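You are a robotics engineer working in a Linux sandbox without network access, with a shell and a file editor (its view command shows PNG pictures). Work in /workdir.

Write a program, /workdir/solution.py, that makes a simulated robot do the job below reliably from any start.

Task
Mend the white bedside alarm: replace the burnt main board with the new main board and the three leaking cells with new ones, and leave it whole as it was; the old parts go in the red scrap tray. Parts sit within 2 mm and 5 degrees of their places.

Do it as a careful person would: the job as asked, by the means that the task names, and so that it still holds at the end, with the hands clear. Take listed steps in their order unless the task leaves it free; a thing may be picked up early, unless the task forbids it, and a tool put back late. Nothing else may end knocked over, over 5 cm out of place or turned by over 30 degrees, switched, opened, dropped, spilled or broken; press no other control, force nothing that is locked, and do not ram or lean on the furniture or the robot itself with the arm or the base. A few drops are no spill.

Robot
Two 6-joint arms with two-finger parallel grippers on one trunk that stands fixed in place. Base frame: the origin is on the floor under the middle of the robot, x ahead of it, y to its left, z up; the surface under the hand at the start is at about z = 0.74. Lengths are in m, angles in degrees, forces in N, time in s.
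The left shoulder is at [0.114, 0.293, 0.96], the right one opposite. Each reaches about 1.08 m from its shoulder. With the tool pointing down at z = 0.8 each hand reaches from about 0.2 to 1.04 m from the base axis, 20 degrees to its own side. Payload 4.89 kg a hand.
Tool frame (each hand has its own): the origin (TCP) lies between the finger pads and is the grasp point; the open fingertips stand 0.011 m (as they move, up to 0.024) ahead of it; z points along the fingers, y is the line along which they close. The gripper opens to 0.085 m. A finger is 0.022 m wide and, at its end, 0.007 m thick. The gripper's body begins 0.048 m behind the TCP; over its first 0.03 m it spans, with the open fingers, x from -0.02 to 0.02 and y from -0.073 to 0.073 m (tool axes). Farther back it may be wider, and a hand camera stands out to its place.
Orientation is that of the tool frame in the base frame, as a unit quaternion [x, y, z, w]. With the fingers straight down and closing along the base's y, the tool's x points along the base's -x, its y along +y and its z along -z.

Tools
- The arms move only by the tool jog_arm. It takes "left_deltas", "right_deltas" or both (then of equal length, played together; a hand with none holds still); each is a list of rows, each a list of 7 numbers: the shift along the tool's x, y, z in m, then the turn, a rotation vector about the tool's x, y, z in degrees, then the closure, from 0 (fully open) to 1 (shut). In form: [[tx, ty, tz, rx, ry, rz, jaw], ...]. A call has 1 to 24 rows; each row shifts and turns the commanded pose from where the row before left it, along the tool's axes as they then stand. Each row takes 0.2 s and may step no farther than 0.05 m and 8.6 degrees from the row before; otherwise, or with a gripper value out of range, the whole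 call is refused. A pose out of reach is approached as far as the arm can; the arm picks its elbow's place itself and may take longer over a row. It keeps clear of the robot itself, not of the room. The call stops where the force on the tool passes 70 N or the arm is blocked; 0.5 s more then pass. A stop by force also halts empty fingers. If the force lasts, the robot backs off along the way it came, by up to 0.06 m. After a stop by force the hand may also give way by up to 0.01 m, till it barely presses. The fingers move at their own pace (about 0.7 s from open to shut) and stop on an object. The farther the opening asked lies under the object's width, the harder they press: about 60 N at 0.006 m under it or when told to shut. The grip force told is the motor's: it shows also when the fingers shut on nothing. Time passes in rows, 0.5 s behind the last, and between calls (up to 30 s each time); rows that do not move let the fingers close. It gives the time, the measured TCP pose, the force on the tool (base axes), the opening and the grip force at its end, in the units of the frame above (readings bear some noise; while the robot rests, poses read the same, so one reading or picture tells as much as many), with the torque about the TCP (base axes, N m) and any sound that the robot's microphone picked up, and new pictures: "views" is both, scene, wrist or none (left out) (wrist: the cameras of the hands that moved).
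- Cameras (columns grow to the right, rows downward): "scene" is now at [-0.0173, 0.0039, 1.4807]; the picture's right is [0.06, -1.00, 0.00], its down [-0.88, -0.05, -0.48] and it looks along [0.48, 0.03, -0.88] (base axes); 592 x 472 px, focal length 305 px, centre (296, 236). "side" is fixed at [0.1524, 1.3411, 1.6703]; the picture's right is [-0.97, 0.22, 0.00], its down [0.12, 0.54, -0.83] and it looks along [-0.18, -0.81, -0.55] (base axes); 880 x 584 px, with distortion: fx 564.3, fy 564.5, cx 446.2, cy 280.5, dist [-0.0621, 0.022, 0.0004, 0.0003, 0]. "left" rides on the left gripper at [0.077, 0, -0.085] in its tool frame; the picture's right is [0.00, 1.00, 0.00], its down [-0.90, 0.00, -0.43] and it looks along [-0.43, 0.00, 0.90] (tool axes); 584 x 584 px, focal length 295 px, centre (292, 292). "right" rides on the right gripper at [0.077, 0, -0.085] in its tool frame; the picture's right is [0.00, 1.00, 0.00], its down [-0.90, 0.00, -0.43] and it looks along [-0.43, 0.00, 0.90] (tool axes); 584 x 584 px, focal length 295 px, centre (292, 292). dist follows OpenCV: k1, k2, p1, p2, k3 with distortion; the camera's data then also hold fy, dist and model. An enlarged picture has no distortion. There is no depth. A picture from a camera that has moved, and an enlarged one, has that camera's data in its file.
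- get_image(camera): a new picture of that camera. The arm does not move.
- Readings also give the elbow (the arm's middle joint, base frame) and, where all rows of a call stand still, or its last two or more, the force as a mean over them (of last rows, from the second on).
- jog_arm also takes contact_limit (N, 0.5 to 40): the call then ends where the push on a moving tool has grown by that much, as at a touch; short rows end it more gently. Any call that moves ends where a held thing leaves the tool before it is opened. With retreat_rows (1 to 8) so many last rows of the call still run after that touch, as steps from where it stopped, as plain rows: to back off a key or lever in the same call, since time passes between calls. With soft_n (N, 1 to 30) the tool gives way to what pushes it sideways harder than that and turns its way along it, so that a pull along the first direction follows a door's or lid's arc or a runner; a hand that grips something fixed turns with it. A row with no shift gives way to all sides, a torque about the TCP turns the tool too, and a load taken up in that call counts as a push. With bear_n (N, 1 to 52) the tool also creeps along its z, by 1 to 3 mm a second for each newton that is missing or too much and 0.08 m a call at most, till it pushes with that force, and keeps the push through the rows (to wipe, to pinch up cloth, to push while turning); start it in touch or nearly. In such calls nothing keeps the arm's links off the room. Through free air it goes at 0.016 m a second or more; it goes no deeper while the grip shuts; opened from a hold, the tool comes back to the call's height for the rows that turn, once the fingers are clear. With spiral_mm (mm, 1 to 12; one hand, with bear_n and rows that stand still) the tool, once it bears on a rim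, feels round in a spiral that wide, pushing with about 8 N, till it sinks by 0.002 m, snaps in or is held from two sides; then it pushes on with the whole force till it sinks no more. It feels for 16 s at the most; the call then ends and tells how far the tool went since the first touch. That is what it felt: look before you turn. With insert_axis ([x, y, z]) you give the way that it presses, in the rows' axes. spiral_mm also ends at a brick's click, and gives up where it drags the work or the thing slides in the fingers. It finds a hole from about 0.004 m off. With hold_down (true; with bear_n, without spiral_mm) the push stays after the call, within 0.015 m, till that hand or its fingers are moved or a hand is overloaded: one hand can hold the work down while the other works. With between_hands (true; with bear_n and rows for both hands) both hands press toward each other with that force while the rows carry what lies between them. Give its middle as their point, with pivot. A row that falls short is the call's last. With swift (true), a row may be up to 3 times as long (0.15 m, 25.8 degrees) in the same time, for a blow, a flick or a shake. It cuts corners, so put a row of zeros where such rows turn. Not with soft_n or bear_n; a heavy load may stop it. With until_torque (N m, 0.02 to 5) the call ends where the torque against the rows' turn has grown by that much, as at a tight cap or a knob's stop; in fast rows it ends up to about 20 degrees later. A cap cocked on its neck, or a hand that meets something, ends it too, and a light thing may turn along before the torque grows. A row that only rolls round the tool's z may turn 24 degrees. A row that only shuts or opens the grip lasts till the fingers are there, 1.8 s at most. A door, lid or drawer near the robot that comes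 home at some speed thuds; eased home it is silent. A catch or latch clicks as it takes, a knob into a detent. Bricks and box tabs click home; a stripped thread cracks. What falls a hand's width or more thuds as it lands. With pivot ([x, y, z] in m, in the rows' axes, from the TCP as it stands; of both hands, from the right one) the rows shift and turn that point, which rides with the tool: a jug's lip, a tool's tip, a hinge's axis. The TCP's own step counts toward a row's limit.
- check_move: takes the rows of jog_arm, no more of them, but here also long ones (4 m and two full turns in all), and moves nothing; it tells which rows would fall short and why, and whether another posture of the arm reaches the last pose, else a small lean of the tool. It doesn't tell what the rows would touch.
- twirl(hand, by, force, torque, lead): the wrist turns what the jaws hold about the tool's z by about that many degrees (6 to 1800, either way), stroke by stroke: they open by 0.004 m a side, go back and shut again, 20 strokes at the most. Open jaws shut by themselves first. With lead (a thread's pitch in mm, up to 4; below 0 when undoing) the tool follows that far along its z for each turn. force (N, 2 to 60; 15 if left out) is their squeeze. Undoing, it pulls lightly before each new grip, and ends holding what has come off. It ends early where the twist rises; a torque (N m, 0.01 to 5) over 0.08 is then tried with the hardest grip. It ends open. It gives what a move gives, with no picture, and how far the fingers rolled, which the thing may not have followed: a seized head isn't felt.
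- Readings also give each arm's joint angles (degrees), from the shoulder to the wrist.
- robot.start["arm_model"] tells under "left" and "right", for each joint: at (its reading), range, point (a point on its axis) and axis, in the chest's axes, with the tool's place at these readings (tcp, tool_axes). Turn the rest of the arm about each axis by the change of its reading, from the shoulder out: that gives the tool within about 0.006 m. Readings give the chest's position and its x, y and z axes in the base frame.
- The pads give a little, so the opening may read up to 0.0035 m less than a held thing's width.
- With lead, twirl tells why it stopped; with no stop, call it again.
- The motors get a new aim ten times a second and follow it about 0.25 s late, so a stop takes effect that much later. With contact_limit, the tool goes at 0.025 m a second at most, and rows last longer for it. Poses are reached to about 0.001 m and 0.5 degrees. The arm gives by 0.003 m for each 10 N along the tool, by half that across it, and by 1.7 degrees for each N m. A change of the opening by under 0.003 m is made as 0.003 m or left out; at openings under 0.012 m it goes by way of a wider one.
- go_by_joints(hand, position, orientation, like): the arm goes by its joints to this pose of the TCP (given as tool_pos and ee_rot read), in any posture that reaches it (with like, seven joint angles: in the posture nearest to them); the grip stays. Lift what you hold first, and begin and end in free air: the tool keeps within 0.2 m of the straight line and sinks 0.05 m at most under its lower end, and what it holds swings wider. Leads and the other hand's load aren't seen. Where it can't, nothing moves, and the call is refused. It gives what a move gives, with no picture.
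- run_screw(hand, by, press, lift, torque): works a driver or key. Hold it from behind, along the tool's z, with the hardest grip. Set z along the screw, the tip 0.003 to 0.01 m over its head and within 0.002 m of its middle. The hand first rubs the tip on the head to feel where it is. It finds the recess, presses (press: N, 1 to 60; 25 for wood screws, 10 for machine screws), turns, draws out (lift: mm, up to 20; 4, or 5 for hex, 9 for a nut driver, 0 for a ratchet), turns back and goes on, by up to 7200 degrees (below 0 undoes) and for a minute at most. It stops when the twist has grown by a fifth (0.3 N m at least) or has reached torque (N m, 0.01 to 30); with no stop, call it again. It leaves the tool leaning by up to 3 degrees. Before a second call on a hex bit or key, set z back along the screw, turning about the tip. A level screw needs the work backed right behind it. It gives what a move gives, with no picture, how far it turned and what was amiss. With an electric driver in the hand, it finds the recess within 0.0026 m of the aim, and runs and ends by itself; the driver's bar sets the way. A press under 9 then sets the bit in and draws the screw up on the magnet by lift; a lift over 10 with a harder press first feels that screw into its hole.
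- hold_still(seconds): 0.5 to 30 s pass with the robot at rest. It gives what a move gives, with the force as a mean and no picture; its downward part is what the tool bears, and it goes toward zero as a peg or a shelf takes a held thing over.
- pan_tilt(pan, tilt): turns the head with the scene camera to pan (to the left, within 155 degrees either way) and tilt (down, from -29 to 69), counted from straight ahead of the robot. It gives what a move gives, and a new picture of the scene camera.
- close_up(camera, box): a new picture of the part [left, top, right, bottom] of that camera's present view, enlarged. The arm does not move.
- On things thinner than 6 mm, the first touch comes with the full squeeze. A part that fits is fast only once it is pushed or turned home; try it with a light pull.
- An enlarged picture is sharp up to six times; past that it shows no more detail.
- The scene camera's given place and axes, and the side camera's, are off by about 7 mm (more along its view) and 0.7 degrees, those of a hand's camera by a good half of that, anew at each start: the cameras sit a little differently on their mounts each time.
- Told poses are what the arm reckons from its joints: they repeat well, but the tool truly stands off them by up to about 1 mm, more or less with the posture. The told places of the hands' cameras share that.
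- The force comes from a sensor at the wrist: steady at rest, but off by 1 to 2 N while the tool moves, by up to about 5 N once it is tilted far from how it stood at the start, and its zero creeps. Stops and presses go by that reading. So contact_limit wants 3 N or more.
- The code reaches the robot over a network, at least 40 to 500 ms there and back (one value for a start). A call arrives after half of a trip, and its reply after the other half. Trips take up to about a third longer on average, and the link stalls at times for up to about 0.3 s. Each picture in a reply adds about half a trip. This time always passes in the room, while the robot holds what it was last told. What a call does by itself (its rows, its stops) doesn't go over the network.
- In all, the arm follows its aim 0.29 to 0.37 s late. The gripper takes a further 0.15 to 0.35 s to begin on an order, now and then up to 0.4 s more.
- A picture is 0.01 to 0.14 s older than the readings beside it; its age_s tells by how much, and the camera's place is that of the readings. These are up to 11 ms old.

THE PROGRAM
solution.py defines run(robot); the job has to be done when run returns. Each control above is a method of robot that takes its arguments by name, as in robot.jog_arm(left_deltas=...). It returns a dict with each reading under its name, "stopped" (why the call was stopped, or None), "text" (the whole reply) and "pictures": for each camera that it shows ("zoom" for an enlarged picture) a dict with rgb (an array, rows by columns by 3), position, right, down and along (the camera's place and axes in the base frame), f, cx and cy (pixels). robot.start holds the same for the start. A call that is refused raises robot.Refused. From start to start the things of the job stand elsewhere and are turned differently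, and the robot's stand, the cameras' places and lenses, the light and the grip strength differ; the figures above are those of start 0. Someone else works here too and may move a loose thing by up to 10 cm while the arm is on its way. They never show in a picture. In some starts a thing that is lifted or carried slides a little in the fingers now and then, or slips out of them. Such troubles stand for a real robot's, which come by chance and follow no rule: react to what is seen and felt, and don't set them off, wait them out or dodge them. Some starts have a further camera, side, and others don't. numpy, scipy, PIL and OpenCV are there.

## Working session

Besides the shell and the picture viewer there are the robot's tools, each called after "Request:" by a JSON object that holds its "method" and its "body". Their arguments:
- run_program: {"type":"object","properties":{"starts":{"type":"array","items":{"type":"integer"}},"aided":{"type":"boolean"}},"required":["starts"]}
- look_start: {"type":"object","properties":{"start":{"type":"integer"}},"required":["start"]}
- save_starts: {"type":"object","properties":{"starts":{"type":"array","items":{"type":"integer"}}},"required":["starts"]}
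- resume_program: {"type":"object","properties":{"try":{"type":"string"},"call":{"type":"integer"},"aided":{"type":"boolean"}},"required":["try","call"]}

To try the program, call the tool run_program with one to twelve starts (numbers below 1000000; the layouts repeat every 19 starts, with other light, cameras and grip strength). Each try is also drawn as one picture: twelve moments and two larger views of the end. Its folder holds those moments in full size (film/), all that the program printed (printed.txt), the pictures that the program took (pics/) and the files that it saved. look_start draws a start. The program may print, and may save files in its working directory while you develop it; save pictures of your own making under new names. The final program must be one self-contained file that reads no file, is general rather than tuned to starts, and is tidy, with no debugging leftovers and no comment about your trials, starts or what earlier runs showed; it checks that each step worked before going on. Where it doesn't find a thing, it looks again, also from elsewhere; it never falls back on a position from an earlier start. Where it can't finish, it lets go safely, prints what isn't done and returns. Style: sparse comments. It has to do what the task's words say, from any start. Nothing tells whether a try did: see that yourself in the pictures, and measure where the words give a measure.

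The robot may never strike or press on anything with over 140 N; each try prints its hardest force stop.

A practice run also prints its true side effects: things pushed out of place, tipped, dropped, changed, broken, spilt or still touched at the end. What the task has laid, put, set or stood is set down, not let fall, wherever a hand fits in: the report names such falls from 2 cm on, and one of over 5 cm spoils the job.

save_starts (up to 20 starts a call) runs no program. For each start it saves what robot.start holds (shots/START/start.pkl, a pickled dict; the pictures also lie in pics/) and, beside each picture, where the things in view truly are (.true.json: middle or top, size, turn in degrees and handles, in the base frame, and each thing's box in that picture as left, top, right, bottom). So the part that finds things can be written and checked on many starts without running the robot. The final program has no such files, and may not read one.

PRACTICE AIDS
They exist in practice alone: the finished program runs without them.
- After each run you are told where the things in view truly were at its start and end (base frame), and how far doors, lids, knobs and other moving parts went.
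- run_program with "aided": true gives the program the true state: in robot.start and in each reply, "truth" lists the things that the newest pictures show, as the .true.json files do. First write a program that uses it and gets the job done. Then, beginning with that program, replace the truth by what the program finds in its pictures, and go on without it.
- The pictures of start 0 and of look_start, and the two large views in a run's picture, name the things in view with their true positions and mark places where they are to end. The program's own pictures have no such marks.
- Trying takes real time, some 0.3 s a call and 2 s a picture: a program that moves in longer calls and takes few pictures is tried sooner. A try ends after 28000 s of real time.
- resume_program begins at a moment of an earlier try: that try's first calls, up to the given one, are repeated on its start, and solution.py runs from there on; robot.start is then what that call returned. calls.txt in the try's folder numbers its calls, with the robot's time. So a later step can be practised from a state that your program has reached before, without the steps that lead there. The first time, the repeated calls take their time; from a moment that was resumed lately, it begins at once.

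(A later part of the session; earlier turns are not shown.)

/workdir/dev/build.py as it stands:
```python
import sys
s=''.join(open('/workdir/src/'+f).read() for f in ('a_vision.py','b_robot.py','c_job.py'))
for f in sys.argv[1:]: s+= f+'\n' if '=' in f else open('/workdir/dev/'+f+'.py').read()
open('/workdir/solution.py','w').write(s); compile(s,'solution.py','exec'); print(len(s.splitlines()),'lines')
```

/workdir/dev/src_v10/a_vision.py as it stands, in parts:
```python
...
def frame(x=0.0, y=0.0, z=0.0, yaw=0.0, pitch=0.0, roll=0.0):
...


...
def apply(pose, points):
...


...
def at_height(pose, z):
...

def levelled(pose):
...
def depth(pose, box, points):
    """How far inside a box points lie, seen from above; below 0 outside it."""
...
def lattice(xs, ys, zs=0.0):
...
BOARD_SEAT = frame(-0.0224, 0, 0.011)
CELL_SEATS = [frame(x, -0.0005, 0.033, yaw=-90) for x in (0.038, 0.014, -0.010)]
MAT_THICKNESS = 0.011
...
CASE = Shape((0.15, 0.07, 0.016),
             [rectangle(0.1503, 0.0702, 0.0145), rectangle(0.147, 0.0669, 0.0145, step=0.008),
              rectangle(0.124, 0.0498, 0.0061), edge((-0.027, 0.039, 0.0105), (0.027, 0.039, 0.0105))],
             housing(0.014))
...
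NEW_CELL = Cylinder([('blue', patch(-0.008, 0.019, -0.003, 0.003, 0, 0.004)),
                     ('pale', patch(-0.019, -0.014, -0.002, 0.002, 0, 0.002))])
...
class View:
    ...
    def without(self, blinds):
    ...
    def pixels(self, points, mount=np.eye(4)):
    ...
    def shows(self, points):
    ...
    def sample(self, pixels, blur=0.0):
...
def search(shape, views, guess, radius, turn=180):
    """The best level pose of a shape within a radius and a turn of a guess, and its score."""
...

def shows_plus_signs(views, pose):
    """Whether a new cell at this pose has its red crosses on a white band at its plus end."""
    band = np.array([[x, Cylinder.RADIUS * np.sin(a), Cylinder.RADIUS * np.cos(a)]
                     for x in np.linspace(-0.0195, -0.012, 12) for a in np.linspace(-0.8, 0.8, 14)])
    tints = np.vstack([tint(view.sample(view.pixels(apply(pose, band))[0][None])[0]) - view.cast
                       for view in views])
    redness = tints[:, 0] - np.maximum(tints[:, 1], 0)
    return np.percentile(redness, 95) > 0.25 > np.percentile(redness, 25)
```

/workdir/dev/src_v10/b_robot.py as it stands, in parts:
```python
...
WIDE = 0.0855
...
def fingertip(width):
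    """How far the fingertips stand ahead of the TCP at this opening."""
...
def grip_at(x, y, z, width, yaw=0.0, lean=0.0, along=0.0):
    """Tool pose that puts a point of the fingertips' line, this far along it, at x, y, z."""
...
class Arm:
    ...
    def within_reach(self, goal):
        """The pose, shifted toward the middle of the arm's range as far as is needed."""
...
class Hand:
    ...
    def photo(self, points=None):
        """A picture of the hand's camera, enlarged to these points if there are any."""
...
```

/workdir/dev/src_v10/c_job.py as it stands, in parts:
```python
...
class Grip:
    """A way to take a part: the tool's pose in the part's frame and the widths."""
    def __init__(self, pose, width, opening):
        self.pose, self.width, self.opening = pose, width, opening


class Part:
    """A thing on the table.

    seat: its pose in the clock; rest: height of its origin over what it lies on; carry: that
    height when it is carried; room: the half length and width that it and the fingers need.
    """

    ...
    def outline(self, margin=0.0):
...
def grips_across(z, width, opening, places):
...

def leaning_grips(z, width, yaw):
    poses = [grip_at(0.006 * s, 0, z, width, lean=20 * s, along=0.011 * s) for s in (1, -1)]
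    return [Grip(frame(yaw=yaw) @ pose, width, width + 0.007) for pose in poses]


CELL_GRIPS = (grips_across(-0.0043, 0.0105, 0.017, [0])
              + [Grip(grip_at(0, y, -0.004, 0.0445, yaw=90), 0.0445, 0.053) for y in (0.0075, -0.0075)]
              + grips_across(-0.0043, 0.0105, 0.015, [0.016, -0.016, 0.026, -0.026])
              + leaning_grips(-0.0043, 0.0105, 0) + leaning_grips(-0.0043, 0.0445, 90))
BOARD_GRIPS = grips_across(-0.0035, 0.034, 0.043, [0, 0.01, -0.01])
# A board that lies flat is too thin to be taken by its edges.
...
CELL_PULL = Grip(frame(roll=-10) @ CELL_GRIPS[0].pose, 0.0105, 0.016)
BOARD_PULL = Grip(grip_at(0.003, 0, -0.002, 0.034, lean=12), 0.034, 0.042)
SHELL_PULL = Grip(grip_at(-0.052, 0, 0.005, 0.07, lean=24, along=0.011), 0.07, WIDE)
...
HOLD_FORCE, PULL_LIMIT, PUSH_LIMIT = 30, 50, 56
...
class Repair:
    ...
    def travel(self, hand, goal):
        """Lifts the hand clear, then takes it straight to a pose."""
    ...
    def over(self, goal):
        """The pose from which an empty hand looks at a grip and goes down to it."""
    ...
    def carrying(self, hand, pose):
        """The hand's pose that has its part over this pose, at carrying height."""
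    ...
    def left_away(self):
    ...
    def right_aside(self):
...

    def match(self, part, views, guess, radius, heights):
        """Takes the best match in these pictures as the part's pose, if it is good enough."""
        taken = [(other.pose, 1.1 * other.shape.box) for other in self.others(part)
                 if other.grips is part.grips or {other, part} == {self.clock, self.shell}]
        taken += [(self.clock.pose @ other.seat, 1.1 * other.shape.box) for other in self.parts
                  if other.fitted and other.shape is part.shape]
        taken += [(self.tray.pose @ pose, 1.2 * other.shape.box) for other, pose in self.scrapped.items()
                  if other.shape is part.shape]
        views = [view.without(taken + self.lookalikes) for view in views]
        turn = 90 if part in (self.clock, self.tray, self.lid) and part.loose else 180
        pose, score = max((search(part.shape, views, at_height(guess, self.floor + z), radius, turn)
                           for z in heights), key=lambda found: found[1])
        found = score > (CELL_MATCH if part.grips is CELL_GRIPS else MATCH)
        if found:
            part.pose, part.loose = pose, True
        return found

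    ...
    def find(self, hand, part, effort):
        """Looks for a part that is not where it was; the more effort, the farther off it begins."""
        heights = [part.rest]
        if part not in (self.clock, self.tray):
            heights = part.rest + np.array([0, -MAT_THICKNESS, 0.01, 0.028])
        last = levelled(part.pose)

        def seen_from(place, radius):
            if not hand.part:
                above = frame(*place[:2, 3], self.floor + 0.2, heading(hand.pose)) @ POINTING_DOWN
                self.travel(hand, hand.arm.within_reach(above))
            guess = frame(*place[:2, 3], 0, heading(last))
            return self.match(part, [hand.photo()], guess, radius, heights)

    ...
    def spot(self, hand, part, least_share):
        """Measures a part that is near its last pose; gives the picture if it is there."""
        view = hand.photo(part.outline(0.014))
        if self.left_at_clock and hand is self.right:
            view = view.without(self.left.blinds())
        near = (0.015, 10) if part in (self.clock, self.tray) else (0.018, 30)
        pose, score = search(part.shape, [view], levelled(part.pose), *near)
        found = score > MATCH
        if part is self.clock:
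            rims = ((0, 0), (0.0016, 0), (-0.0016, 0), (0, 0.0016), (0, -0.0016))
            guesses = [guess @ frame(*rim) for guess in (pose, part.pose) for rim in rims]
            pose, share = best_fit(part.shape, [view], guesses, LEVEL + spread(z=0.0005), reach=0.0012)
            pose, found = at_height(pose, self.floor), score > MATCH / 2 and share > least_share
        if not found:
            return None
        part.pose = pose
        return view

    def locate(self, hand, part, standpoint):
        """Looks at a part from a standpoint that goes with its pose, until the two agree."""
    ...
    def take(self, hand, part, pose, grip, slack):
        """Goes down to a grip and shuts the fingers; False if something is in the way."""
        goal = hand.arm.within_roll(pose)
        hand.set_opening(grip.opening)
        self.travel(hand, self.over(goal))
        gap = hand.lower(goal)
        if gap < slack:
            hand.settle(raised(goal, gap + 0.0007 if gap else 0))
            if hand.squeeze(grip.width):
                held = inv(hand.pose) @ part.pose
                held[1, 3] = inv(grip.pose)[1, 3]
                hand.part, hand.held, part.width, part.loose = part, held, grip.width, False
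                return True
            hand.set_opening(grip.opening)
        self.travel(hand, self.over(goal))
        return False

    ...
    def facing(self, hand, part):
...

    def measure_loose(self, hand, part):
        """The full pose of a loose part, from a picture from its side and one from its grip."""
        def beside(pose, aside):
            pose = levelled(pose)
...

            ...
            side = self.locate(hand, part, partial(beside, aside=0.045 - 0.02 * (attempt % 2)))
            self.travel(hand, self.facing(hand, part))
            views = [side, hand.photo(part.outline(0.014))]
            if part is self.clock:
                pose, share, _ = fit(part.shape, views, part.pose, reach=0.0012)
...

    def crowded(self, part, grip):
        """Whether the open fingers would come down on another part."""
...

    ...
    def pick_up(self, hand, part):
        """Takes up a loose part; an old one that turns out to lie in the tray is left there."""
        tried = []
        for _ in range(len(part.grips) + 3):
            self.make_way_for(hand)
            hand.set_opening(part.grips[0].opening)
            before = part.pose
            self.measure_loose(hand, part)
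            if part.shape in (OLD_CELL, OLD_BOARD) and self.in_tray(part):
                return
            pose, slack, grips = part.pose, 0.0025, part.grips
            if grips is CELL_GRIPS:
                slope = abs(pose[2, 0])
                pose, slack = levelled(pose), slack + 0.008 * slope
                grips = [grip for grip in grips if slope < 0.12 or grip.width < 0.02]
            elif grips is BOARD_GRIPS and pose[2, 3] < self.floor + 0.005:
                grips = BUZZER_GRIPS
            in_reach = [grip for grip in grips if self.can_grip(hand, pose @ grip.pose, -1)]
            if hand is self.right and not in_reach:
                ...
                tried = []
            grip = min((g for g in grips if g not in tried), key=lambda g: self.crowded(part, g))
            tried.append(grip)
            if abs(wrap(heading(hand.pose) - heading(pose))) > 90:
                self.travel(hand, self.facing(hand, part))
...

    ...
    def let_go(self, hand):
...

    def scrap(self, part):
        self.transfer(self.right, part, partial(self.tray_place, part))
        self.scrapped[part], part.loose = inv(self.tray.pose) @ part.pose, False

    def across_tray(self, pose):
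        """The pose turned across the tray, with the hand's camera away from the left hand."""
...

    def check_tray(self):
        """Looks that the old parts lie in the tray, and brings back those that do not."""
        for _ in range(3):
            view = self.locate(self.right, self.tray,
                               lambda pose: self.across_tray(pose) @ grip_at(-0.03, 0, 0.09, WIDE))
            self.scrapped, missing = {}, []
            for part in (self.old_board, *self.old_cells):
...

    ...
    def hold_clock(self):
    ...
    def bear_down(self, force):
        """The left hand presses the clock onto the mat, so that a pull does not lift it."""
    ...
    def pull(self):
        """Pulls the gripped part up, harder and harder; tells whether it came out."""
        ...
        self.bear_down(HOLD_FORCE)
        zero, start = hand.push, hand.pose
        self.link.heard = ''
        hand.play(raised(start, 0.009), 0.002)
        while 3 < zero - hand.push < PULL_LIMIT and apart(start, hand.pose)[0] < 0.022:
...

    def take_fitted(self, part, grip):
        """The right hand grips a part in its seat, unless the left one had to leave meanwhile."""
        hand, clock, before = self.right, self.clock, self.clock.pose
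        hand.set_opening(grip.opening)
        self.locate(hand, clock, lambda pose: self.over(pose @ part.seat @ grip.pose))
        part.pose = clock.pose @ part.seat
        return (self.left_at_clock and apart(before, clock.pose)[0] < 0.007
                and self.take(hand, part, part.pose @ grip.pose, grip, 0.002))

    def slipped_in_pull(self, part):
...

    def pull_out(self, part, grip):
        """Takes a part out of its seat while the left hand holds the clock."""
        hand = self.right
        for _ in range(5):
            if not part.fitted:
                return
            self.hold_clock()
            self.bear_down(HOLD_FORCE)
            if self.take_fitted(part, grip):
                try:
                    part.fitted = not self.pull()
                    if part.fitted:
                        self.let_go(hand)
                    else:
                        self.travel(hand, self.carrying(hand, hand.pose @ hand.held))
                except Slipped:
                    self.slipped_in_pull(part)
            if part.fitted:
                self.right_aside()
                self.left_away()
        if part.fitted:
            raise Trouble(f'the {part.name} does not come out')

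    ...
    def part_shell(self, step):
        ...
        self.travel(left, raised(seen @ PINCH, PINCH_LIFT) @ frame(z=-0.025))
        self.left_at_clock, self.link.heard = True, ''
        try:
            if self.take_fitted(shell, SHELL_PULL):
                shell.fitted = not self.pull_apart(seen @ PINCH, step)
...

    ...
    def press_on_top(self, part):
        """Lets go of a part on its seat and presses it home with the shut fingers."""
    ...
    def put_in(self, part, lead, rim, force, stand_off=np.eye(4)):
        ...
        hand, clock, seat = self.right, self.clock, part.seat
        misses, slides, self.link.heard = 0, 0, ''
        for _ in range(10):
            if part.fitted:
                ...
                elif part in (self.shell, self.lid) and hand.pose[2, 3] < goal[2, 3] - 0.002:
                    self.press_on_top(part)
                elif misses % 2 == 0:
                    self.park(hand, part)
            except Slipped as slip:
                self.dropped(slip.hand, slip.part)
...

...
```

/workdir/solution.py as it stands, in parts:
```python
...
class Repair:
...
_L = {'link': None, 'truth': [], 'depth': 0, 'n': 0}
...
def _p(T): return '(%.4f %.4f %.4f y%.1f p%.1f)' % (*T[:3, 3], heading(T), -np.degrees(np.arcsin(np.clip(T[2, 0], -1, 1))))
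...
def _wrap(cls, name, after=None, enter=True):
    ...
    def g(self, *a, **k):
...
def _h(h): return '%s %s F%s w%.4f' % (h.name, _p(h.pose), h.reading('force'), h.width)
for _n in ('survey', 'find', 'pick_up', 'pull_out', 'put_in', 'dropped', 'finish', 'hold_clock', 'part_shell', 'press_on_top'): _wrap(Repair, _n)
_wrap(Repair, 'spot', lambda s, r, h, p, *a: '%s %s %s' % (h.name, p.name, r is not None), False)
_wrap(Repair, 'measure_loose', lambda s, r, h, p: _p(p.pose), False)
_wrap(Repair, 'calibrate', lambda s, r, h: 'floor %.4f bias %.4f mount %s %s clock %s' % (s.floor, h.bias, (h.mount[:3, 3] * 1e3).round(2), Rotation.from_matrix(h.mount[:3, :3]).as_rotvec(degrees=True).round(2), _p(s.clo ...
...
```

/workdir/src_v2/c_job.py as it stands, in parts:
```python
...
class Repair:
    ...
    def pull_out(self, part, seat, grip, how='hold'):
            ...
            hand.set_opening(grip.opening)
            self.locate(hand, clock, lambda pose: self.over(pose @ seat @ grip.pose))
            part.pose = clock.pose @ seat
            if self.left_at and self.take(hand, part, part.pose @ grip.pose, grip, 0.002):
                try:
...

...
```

```bash
cd /workdir && d=$(ls -d runs/* | sort | tail -1); echo $d; grep "touch z\|drag\|MOVED\|= lower\|= shift\|!" $d/log.txt | cut -c1-170
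```

```text
runs/060_start269
 312  630.8   !  stopped in row 17 (right hand): TOUCH
 312  630.8  = lower gap 2.6 side [-0.   0.2] right (0.4097 -0.1695 0.7840 y-82.5 p-0.2) F[-0.9, -0.1, 1.9] w0.0060
 312  630.8  touch z -0.00041493192056829553 [-0.3  0.3  2.5]
 313  632.3  = shift -1.0 z0.7840 F[-1.1, -0.5, 3.1]
 314  635.2  drag None (np.float64(0.0008654888685528816), np.float64(0.0)) [-0.8  0.5  1.2]
 323  645.5  MOVED [2.9 -0.6 0.0 y-0.4]
 326  653.2   !  stopped in row 17 (right hand): TOUCH
 326  653.2  = lower gap 2.6 side [0.5 0. ] right (0.4100 -0.1727 0.7841 y-83.0 p-0.2) F[-0.5, 0.4, 0.7] w0.0057
 326  653.2  touch z -0.0003558106197505406 [0.4 0.5 1. ]
 327  654.6  = shift -1.0 z0.7841 F[-1.6, -0.1, 3.5]
 328  656.2  !  stopped in row 4 (right hand): TOUCH
 328  656.2  drag stopped in row 4 (right hand): the force on the tool changed by as much as was asked; the commanded pose now lies on the row's line, as far along as the
 337  666.9  MOVED [0.0 -0.1 -0.1 y0.2]
 340  674.4   !  stopped in row 16 (right hand): TOUCH
 340  674.4  = lower gap 3.6 side [ 0.7 -0.2] right (0.4101 -0.1729 0.7847 y-82.9 p0.2) F[-0.3, 0.1, 1.3] w0.0000
 340  674.4  touch z 0.0005797669312941345 [ 0.3 -0.3  2. ]
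 341  675.9  = shift -1.0 z0.7847 F[-0.8, 0.0, 3.2]
 342  678.7  drag None (np.float64(0.0006133471172853463), np.float64(0.1790982043885805)) [-0.5  1.1  3.4]
 351  689.5  MOVED [1.2 -0.7 0.1 y-0.6]
 354  697.2   !  stopped in row 16 (right hand): TOUCH
 354  697.2  = lower gap 3.4 side [0.8 0.2] right (0.4096 -0.1738 0.7846 y-83.4 p0.2) F[-0.9, -0.1, 0.8] w0.0000
 354  697.2  touch z 0.00036563715082049697 [-0.8  0.2  1.3]
 355  698.7  = shift -1.0 z0.7846 F[-1.4, -0.4, 3.1]
 356  701.6  drag None (np.float64(0.0007526922212614918), np.float64(0.162037223577291)) [-0.4  1.5  3.5]
 365  712.5  MOVED [1.0 1.2 -0.1 y-1.4]
```

```bash
cd /workdir
cat dev/ed.py; cat > dev/e10.py <<'E'
def edit(f, pairs):
    p='/workdir/src/'+f; s=open(p).read()
    for a,b in pairs:
        assert s.count(a)==1,(s.count(a),a)
        s=s.replace(a,b)
    open(p,'w').write(s)
edit('a_vision.py',[('''def shows_plus_signs(views, pose):''','''def holders_around(views, pose):
    """Points beside a lying cell that are dark in all the pictures that show them."""
    points = apply(levelled(pose), 0.001 * lattice(range(-45, 46), range(-30, 31), [-1, 1, 3]))
    shown, dark = 0, True
    for view in views:
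        seen = view.without([(pose, 1.05 * NEW_CELL.box)]).shows(points)
        grey = view.sample(view.pixels(points)[0][None])[0].mean(1)
        dark &= ~seen | (grey < 0.62 * np.median(grey))
        shown += seen
    return points[dark & (shown > 1)]


def shows_plus_signs(views, pose):''')])
edit('c_job.py',[
('''        self.pose, self.width, self.opening = pose, width, opening

''','''        self.pose, self.width, self.opening = pose, width, opening

    def intrusion(self, points):
        """How much of these points, in the part's frame, lies between or close by the fingers."""
        x, y, z = apply(inv(self.pose), points).T
        gaps = np.max([abs(x) - 0.011, abs(y) - self.opening / 2 - 0.0075, z - fingertip(self.width)], 0)
        return np.clip(1 - gaps / 0.002, 0, 2).sum()

'''),
('''def leaning_grips(z, width, yaw):''','''def grips_lengthwise(places):
    return [Grip(grip_at(0, y, -0.004, 0.0445, yaw=90), 0.0445, 0.053) for y in places]


def leaning_grips(z, width, yaw):'''),
('''CELL_GRIPS = (grips_across(-0.0043, 0.0105, 0.017, [0])
              + [Grip(grip_at(0, y, -0.004, 0.0445, yaw=90), 0.0445, 0.053) for y in (0.0075, -0.0075)]
              + grips_across(-0.0043, 0.0105, 0.015, [0.016, -0.016, 0.026, -0.026])
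              + leaning_grips(-0.0043, 0.0105, 0) + leaning_grips(-0.0043, 0.0445, 90))
''','''CELL_GRIPS = (grips_across(-0.0043, 0.0105, 0.017, [0]) + grips_lengthwise([0.0075, -0.0075])
              + grips_across(-0.0043, 0.0105, 0.015, [0.016, -0.016, 0.026, -0.026])
              + leaning_grips(-0.0043, 0.0105, 0) + leaning_grips(-0.0043, 0.0445, 90)
              + grips_across(-0.0043, 0.0105, 0.015, [0.021, -0.021, 0.029, -0.029])
              + grips_lengthwise([0, 0.011, -0.011, 0.0135, -0.0135]))
'''),
('''    def match(self, part, views, guess, radius, heights):''','''    def doubles(self, part):
        """Boxes around what is known to look like this part."""
        return self.lookalikes + [(self.clock.pose @ other.seat, 1.1 * other.shape.box)
                                  for other in self.parts if other.fitted and other.shape is part.shape]

    def match(self, part, views, guess, radius, heights):'''),
('''        taken += [(self.clock.pose @ other.seat, 1.1 * other.shape.box) for other in self.parts
                  if other.fitted and other.shape is part.shape]
''',''),
('''view.without(taken + self.lookalikes)''','''view.without(taken + self.doubles(part))'''),
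('''        heights = [part.rest]
        if part not in (self.clock, self.tray):
            heights = part.rest + np.array([0, -MAT_THICKNESS, 0.01, 0.028])
''','''        levels = {self.clock: [0], self.tray: [0, -MAT_THICKNESS]}
        heights = part.rest + np.array(levels.get(part, [0, -MAT_THICKNESS, 0.01, 0.028]))
'''),
('''        near = (0.015, 10) if part in (self.clock, self.tray) else (0.018, 30)
        pose, score = search(part.shape, [view], levelled(part.pose), *near)
''','''        near, guesses = (0.015, 10), [levelled(part.pose)]
        if part.seat is not None:
            near = 0.018, 30
            if depth(self.clock.pose, CASE.box, part.pose[:3, 3]) > -0.01:
                view = view.without(self.doubles(part))
                heights = part.rest, part.seat[2, 3] - 0.001, part.seat[2, 3] + 0.004
                guesses = [at_height(guesses[0], self.floor + z) for z in heights]
        pose, score = max((search(part.shape, [view], guess, *near) for guess in guesses),
                          key=lambda found: found[1])
'''),
('''                hand.part, hand.held, part.width, part.loose = part, held, grip.width, False
''','''                hand.part, hand.held, part.width, part.loose = part, held, grip.width, False
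                self.link.heard = ''
'''),
('''    def measure_loose(self, hand, part):
        """The full pose of a loose part, from a picture from its side and one from its grip."""
''','''    def measure_loose(self, hand, part, mind_seats):
        """The full pose of a loose part, from a picture from its side and one from its grip.
        Gives the seat in the clock that it has fallen into, if there is one."""
'''),
('''            self.travel(hand, self.facing(hand, part))
            views = [side, hand.photo(part.outline(0.014))]
''','''            if mind_seats and self.seat_under(part) is not None:
                return self.seat_under(part)
            self.travel(hand, self.facing(hand, part))
            views = [side, hand.photo(part.outline(0.014))]
'''),
('''                part.pose = pose
                return
            if attempt % 2:''','''                part.pose = pose
                return self.seat_under(part) if mind_seats else None
            if attempt % 2:'''),
('''    def crowded(self, part, grip):''','''    def seat_under(self, part):
        seats = CELL_SEATS if part.grips is CELL_GRIPS else [BOARD_SEAT] * (part.grips is BOARD_GRIPS)
        for seat in seats:
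            off = inv(self.clock.pose @ seat) @ part.pose
            if abs(off[0, 3]) < 0.012 and abs(off[1, 3]) < 0.006 and abs(off[1, 0]) < 0.35:
                return seat
        return None

    def look_around(self, hand, cell):
        """The points around a cell that its holders fill."""
        views = []
        for x, y in ((0, 0), (-0.05, 0.045), (-0.07, -0.045)):
            above = self.over(levelled(cell.pose) @ frame(x, y) @ cell.grips[0].pose)
            self.travel(hand, hand.arm.within_reach(above))
            views.append(hand.photo(cell.outline(0.025)))
        return holders_around(views, cell.pose)

    def crowded(self, part, grip):'''),
('''        tried = []
        for _ in range(len(part.grips) + 3):
''','''        tried, pulls = [], 0
        for _ in range(len(part.grips) + 4):
'''),
('''            self.measure_loose(hand, part)
            if part.shape in''','''            seat = self.measure_loose(hand, part, pulls < 2)
            if seat is not None:
                pulls, part.loose, self.hold_needed = pulls + 1, False, True
                self.try_pull(part, seat, CELL_PULL if part.grips is CELL_GRIPS else BOARD_PULL)
                if hand.part:
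                    return
                continue
            if part.shape in'''),
('''            pose, slack, grips = part.pose, 0.0025, part.grips
''','''            pose, slack, grips, holders = part.pose, 0.0025, part.grips, np.zeros((0, 3))
'''),
('''                grips = [grip for grip in grips if slope < 0.12 or grip.width < 0.02]
''','''                grips = [grip for grip in grips if slope < 0.12 or grip.width < 0.02]
                if tried:
                    holders = apply(inv(pose), self.look_around(hand, part))
'''),
('''            grip = min((g for g in grips if g not in tried), key=lambda g: self.crowded(part, g))
''','''            grip = min((g for g in grips if g not in tried),
                       key=lambda g: (self.crowded(part, g), g.intrusion(holders) // 5))
'''),
('''    def scrap(self, part):
''','''    def scrap(self, part):
        if not self.right.part:
            self.look_into_tray()
'''),
('''    def check_tray(self):''','''    def look_into_tray(self):
        return self.locate(self.right, self.tray,
                           lambda pose: self.across_tray(pose) @ grip_at(-0.03, 0, 0.09, WIDE))

    def check_tray(self):'''),
('''            view = self.locate(self.right, self.tray,
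                               lambda pose: self.across_tray(pose) @ grip_at(-0.03, 0, 0.09, WIDE))
''','''            view = self.look_into_tray()
'''),
('''        zero, start = hand.push, hand.pose
        self.link.heard = ''
''','''        zero, start = hand.push, hand.pose
'''),
('''    def take_fitted(self, part, grip):
        """The right hand grips a part in its seat, unless''','''    def take_fitted(self, part, seat, grip):
        """The right hand grips a part in a seat, unless'''),
('''self.over(pose @ part.seat @ grip.pose))
        part.pose = clock.pose @ part.seat
''','''self.over(pose @ seat @ grip.pose))
        part.pose = clock.pose @ seat
'''),
('''    def pull_out(self, part, grip):
        """Takes a part out of its seat while the left hand holds the clock."""
        hand = self.right
        for _ in range(5):
            if not part.fitted:
                return
            self.hold_clock()
            self.bear_down(HOLD_FORCE)
            if self.take_fitted(part, grip):
                try:
                    part.fitted = not self.pull()
                    if part.fitted:
                        self.let_go(hand)
                    else:
                        self.travel(hand, self.carrying(hand, hand.pose @ hand.held))
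                except Slipped:
                    self.slipped_in_pull(part)
            if part.fitted:
                self.right_aside()
                self.left_away()
''','''    def try_pull(self, part, seat, grip):
        """One attempt at taking a part out of a seat while the left hand holds the clock."""
        hand = self.right
        self.hold_clock()
        self.bear_down(HOLD_FORCE)
        if self.take_fitted(part, seat, grip):
            try:
                if self.pull():
                    part.fitted = False
                    return self.travel(hand, self.carrying(hand, hand.pose @ hand.held))
                self.let_go(hand)
            except Slipped:
                self.slipped_in_pull(part)
        part.loose = not part.fitted
        self.right_aside()
        self.left_away()

    def pull_out(self, part, grip):
        for _ in range(5):
            if part.fitted:
                self.try_pull(part, part.seat, grip)
'''),
('''        self.left_at_clock, self.link.heard = True, ''
''','''        self.left_at_clock = True
'''),
('''self.take_fitted(shell, SHELL_PULL)''','''self.take_fitted(shell, shell.seat, SHELL_PULL)'''),
('''        misses, slides, self.link.heard = 0, 0, ''
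''','''        misses = slides = 0
'''),
('''                    self.press_on_top(part)
                elif misses''','''                    self.press_on_top(part)
                elif part.shape is NEW_CELL and hand.pose[2, 3] < goal[2, 3] + rim + early:
                    self.let_go(hand)  # It may be wedged in the clips, and would lift the clock.
                elif misses'''),
])
E
python3 dev/e10.py && python3 - <<'E'
s=open('/workdir/dev/hook.py').read()
s=s.replace("_wrap(Repair, 'measure_loose', lambda s, r, h, p: _p(p.pose), False)","_wrap(Repair, 'measure_loose', lambda s, r, h, p, *a: _p(p.pose) + (' SEAT' if r is not None else ''), False)")
s=s.replace("'pull_out', 'put_in'","'pull_out', 'try_pull', 'put_in'")
s+='''_wrap(Repair, 'look_around', lambda s, r, h, c: (np.save('holders%03d.npy' % _L['n'], apply(inv(levelled(c.pose)), r)), '%d %s' % (len(r), [int(g.intrusion(apply(inv(levelled(c.pose)), r))) for g in CELL_GRIPS]))[1], False)
_wrap(Repair, 'take', lambda s, r, h, p, pose, g, *a: '%s grip %s' % (r, p.grips.index(g) if g in p.grips else '-'), False)
'''
open('/workdir/dev/hook.py','w').write(s)
E
python3 dev/build.py hook pre269
```

```text
class Ed:
    def __init__(s,f): s.f='/workdir/'+f; s.s=open(s.f).read()
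    def __enter__(s): return s
    def __exit__(s,t,*a):
        if t is None: open(s.f,'w').write(s.s)
    def sub(s,a,b,n=1):
        assert s.s.count(a)>=1 and (n==0 or s.s.count(a)==n),(a,s.s.count(a)); s.s=s.s.replace(a,b)
    def between(s,a,b,new):
        assert s.s.count(a)==1,(a,s.s.count(a)); i=s.s.index(a); j=s.s.index(b,i+1); s.s=s.s[:i]+new+s.s[j:]
1828 lines
```

Request:
{"method": "resume_program", "body": {"try": "057_start269", "call": 101, "aided": true}}

```text
start 269: the program ran to its end; ended at 301 s after 41 calls; force stops 0; side effects: none; picture: runs/061_start269/film.png
truly, at the start (base frame, m): clock front case middle [0.451, 0.073, 0.759], turned -128.0 degrees; new main board middle [0.426, -0.076, 0.764], turned -96.0 degrees; clock back shell middle [0.45, 0.075, 0.775], turned -128.0 degrees; new cell middle [0.41, -0.17, 0.756], turned 8.0 degrees; new cell middle [0.351, -0.183, 0.756], turned 17.0 degrees; new cell middle [0.431, -0.235, 0.756], turned -114.0 degrees; battery bay lid middle [0.441, 0.064, 0.785], turned -128.0 degrees; red scrap tray top [0.568, -0.157, 0.755], turned -96.0 degrees; scrap tray middle [0.568, -0.157, 0.764], turned -96.0 degrees; leaflet middle [0.852, 0.146, 0.873], turned -88.0 degrees; project board middle [0.515, 0.055, 0.75], turned -96.0 degrees; teal t-shirt middle [0.644, 0.587, 0.776], its own corners (two of the hem, then the upper outer ends) [[0.589, 0.542, 0.741], [0.626, 0.658, 0.741], [0.567, 0.587, 0.744], [0.668, 0.507, 0.741]], the middle of its top edge [0.603, 0.507, 0.762], 14% lying open
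truly, at the end (base frame, m): clock front case middle [0.459, 0.074, 0.759], turned -128.0 degrees; new main board middle [0.426, -0.076, 0.764], turned -96.0 degrees; clock back shell middle [0.458, 0.075, 0.775], turned -128.0 degrees; new cell middle [0.411, -0.17, 0.756], turned 8.0 degrees; new cell middle [0.351, -0.183, 0.756], turned 17.0 degrees; new cell middle [0.431, -0.235, 0.756], turned -114.0 degrees; battery bay lid middle [0.439, 0.278, 0.758], turned -128.0 degrees; leaking cell middle [0.464, 0.083, 0.784], turned -128.0 degrees; leaking cell middle [0.572, -0.125, 0.76], turned -97.0 degrees; leaking cell middle [0.575, -0.102, 0.76], turned -96.0 degrees; red scrap tray top [0.568, -0.157, 0.755], turned -96.0 degrees; banana plug middle [0.424, 0.698, 0.746], turned 180.0 degrees; banana plug middle [0.386, 0.698, 0.746], turned -180.0 degrees; banana plug middle [0.466, 0.698, 0.746], turned 180.0 degrees; banana plug middle [0.344, 0.698, 0.746], turned 180.0 degrees; banana plug middle [0.504, 0.698, 0.746], turned 180.0 degrees
NOT DONE
calls 134 t 301.0
```

```bash
cd /workdir && d=$(ls -d runs/* | sort | tail -1); echo $d; cut -c1-150 $d/log.txt | grep -v "= shift\|= settle" | head -40; python3 dev/build.py hook "RESUME='/workdir/runs/058_start269/ck10.pkl'" LAST=11
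```

```text
runs/061_start269
  93  216.5  truth [('leaking cell', [0.462, 0.083, 0.784], 0), ('leaking cell', [0.447, 0.064, 0.786], 2), ('leaking cell', [0.575, -0.102, 0.76], 0)
  93  216.5  > dropped right old cell 2
  96  221.5  STEP 3 scrap old cell 2
  96  221.5  > pull_out old cell 2
  98  224.2   search TRAY r 0.015 (0.5667 -0.1558 0.7510 y-96.3 p0.0) 0.79
  98  224.2  = spot right scrap tray True
  98  224.2  > transfer right old cell 2
  98  224.2   > pick_up right old cell 2
 103  235.4      search OLD_CELL r 0.018 (0.4598 0.0626 0.7556 y153.9 p-0.0) 0.43
 103  235.4      search OLD_CELL r 0.018 (0.4462 0.0642 0.7823 y153.9 p-0.0) 0.44
 103  235.4      search OLD_CELL r 0.018 (0.4438 0.0650 0.7873 y141.9 p-0.0) 0.41
 103  235.4     = spot right old cell 2 True
 105  237.8      search OLD_CELL r 0.018 (0.4574 0.0666 0.7556 y141.9 p-0.0) 0.51
 105  237.8      search OLD_CELL r 0.018 (0.4478 0.0658 0.7823 y144.9 p-0.0) 0.58
 105  237.8      search OLD_CELL r 0.018 (0.4454 0.0650 0.7873 y141.9 p-0.0) 0.62
 105  237.8     = spot right old cell 2 True
 105  237.8    = measure_loose (0.4454 0.0650 0.7873 y141.9 p-0.0) SEAT
 105  237.8    > try_pull old cell 2
 105  237.8     > hold_clock
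 108  245.7       search OPEN_BAY r 0.015 (0.4553 0.0749 0.7503 y-128.1 p0.0) 0.90
 108  245.7       fit OPEN_BAY (0.4557 0.0748 0.7499 y-127.7 p-0.0) 0.96/0.30 ~ clock front case [0.457, 0.074, 0.759] -128.0 0
 108  245.7      = spot left clock True
 110  252.1      = lower gap 0.0 side [-0.   0.3] left (0.4968 0.1283 0.7719 y-128.2 p-59.9) F[1.7, 0.3, 0.3] w0.0853
 111  253.8      = squeeze True left (0.4968 0.1284 0.7721 y-128.2 p-59.9) F[1.6, 0.3, 0.3] w0.0699
 116  261.7      search OPEN_BAY r 0.015 (0.4557 0.0756 0.7503 y-127.7 p0.0) 0.63
 116  261.7      fit OPEN_BAY (0.4559 0.0759 0.7501 y-127.8 p-0.0) 0.99/0.99 ~ clock front case [0.458, 0.074, 0.759] -128.0 0
 116  261.7     = spot right clock True
 117  266.7      = lower gap 0.0 side [0.7 0.9] right (0.4454 0.0633 0.8040 y142.1 p-0.1) F[-0.4, -0.1, 0.7] w0.0169
 121  272.6      = squeeze True right (0.4452 0.0627 0.8036 y142.0 p-0.1) F[2.0, 3.3, 0.0] w0.0104
 121  272.6     = take True grip -
 121  272.6     > pull
 122  274.9     = pull True left (0.4988 0.1287 0.7720 y-128.1 p-60.3) F[0.9, 0.2, 28.7] w0.0699 | right (0.4442 0.0627 0.8129 y142.1 p-0.1) F[0.2, -0
 125  279.1    search TRAY r 0.015 (0.5659 -0.1534 0.7510 y-96.9 p0.0) 0.58
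 125  279.1   = spot right scrap tray True
 127  284.9    !  stopped in row 12 (right hand): TOUCH
 127  284.9   = lower gap 11.5 side [0.5 0.3] right (0.5697 -0.1270 0.7799 y173.0 p-0.1) F[0.1, 0.1, 1.4] w0.0104
1824 lines
```

```bash
cd /workdir && ls && wc -l src/*.py solution.py && cat dev/build.py
```

```text
dev
pics
runs
shots
solution.py
src
src_v1
src_v2
start0
   470 src/a_vision.py
   258 src/b_robot.py
   991 src/c_job.py
  1824 solution.py
  3543 total
import sys
s=''.join(open('/workdir/src/'+f).read() for f in ('a_vision.py','b_robot.py','c_job.py'))
for f in sys.argv[1:]: s+= f+'\n' if '=' in f else open('/workdir/dev/'+f+'.py').read()
open('/workdir/solution.py','w').write(s); compile(s,'solution.py','exec'); print(len(s.splitlines()),'lines')
```

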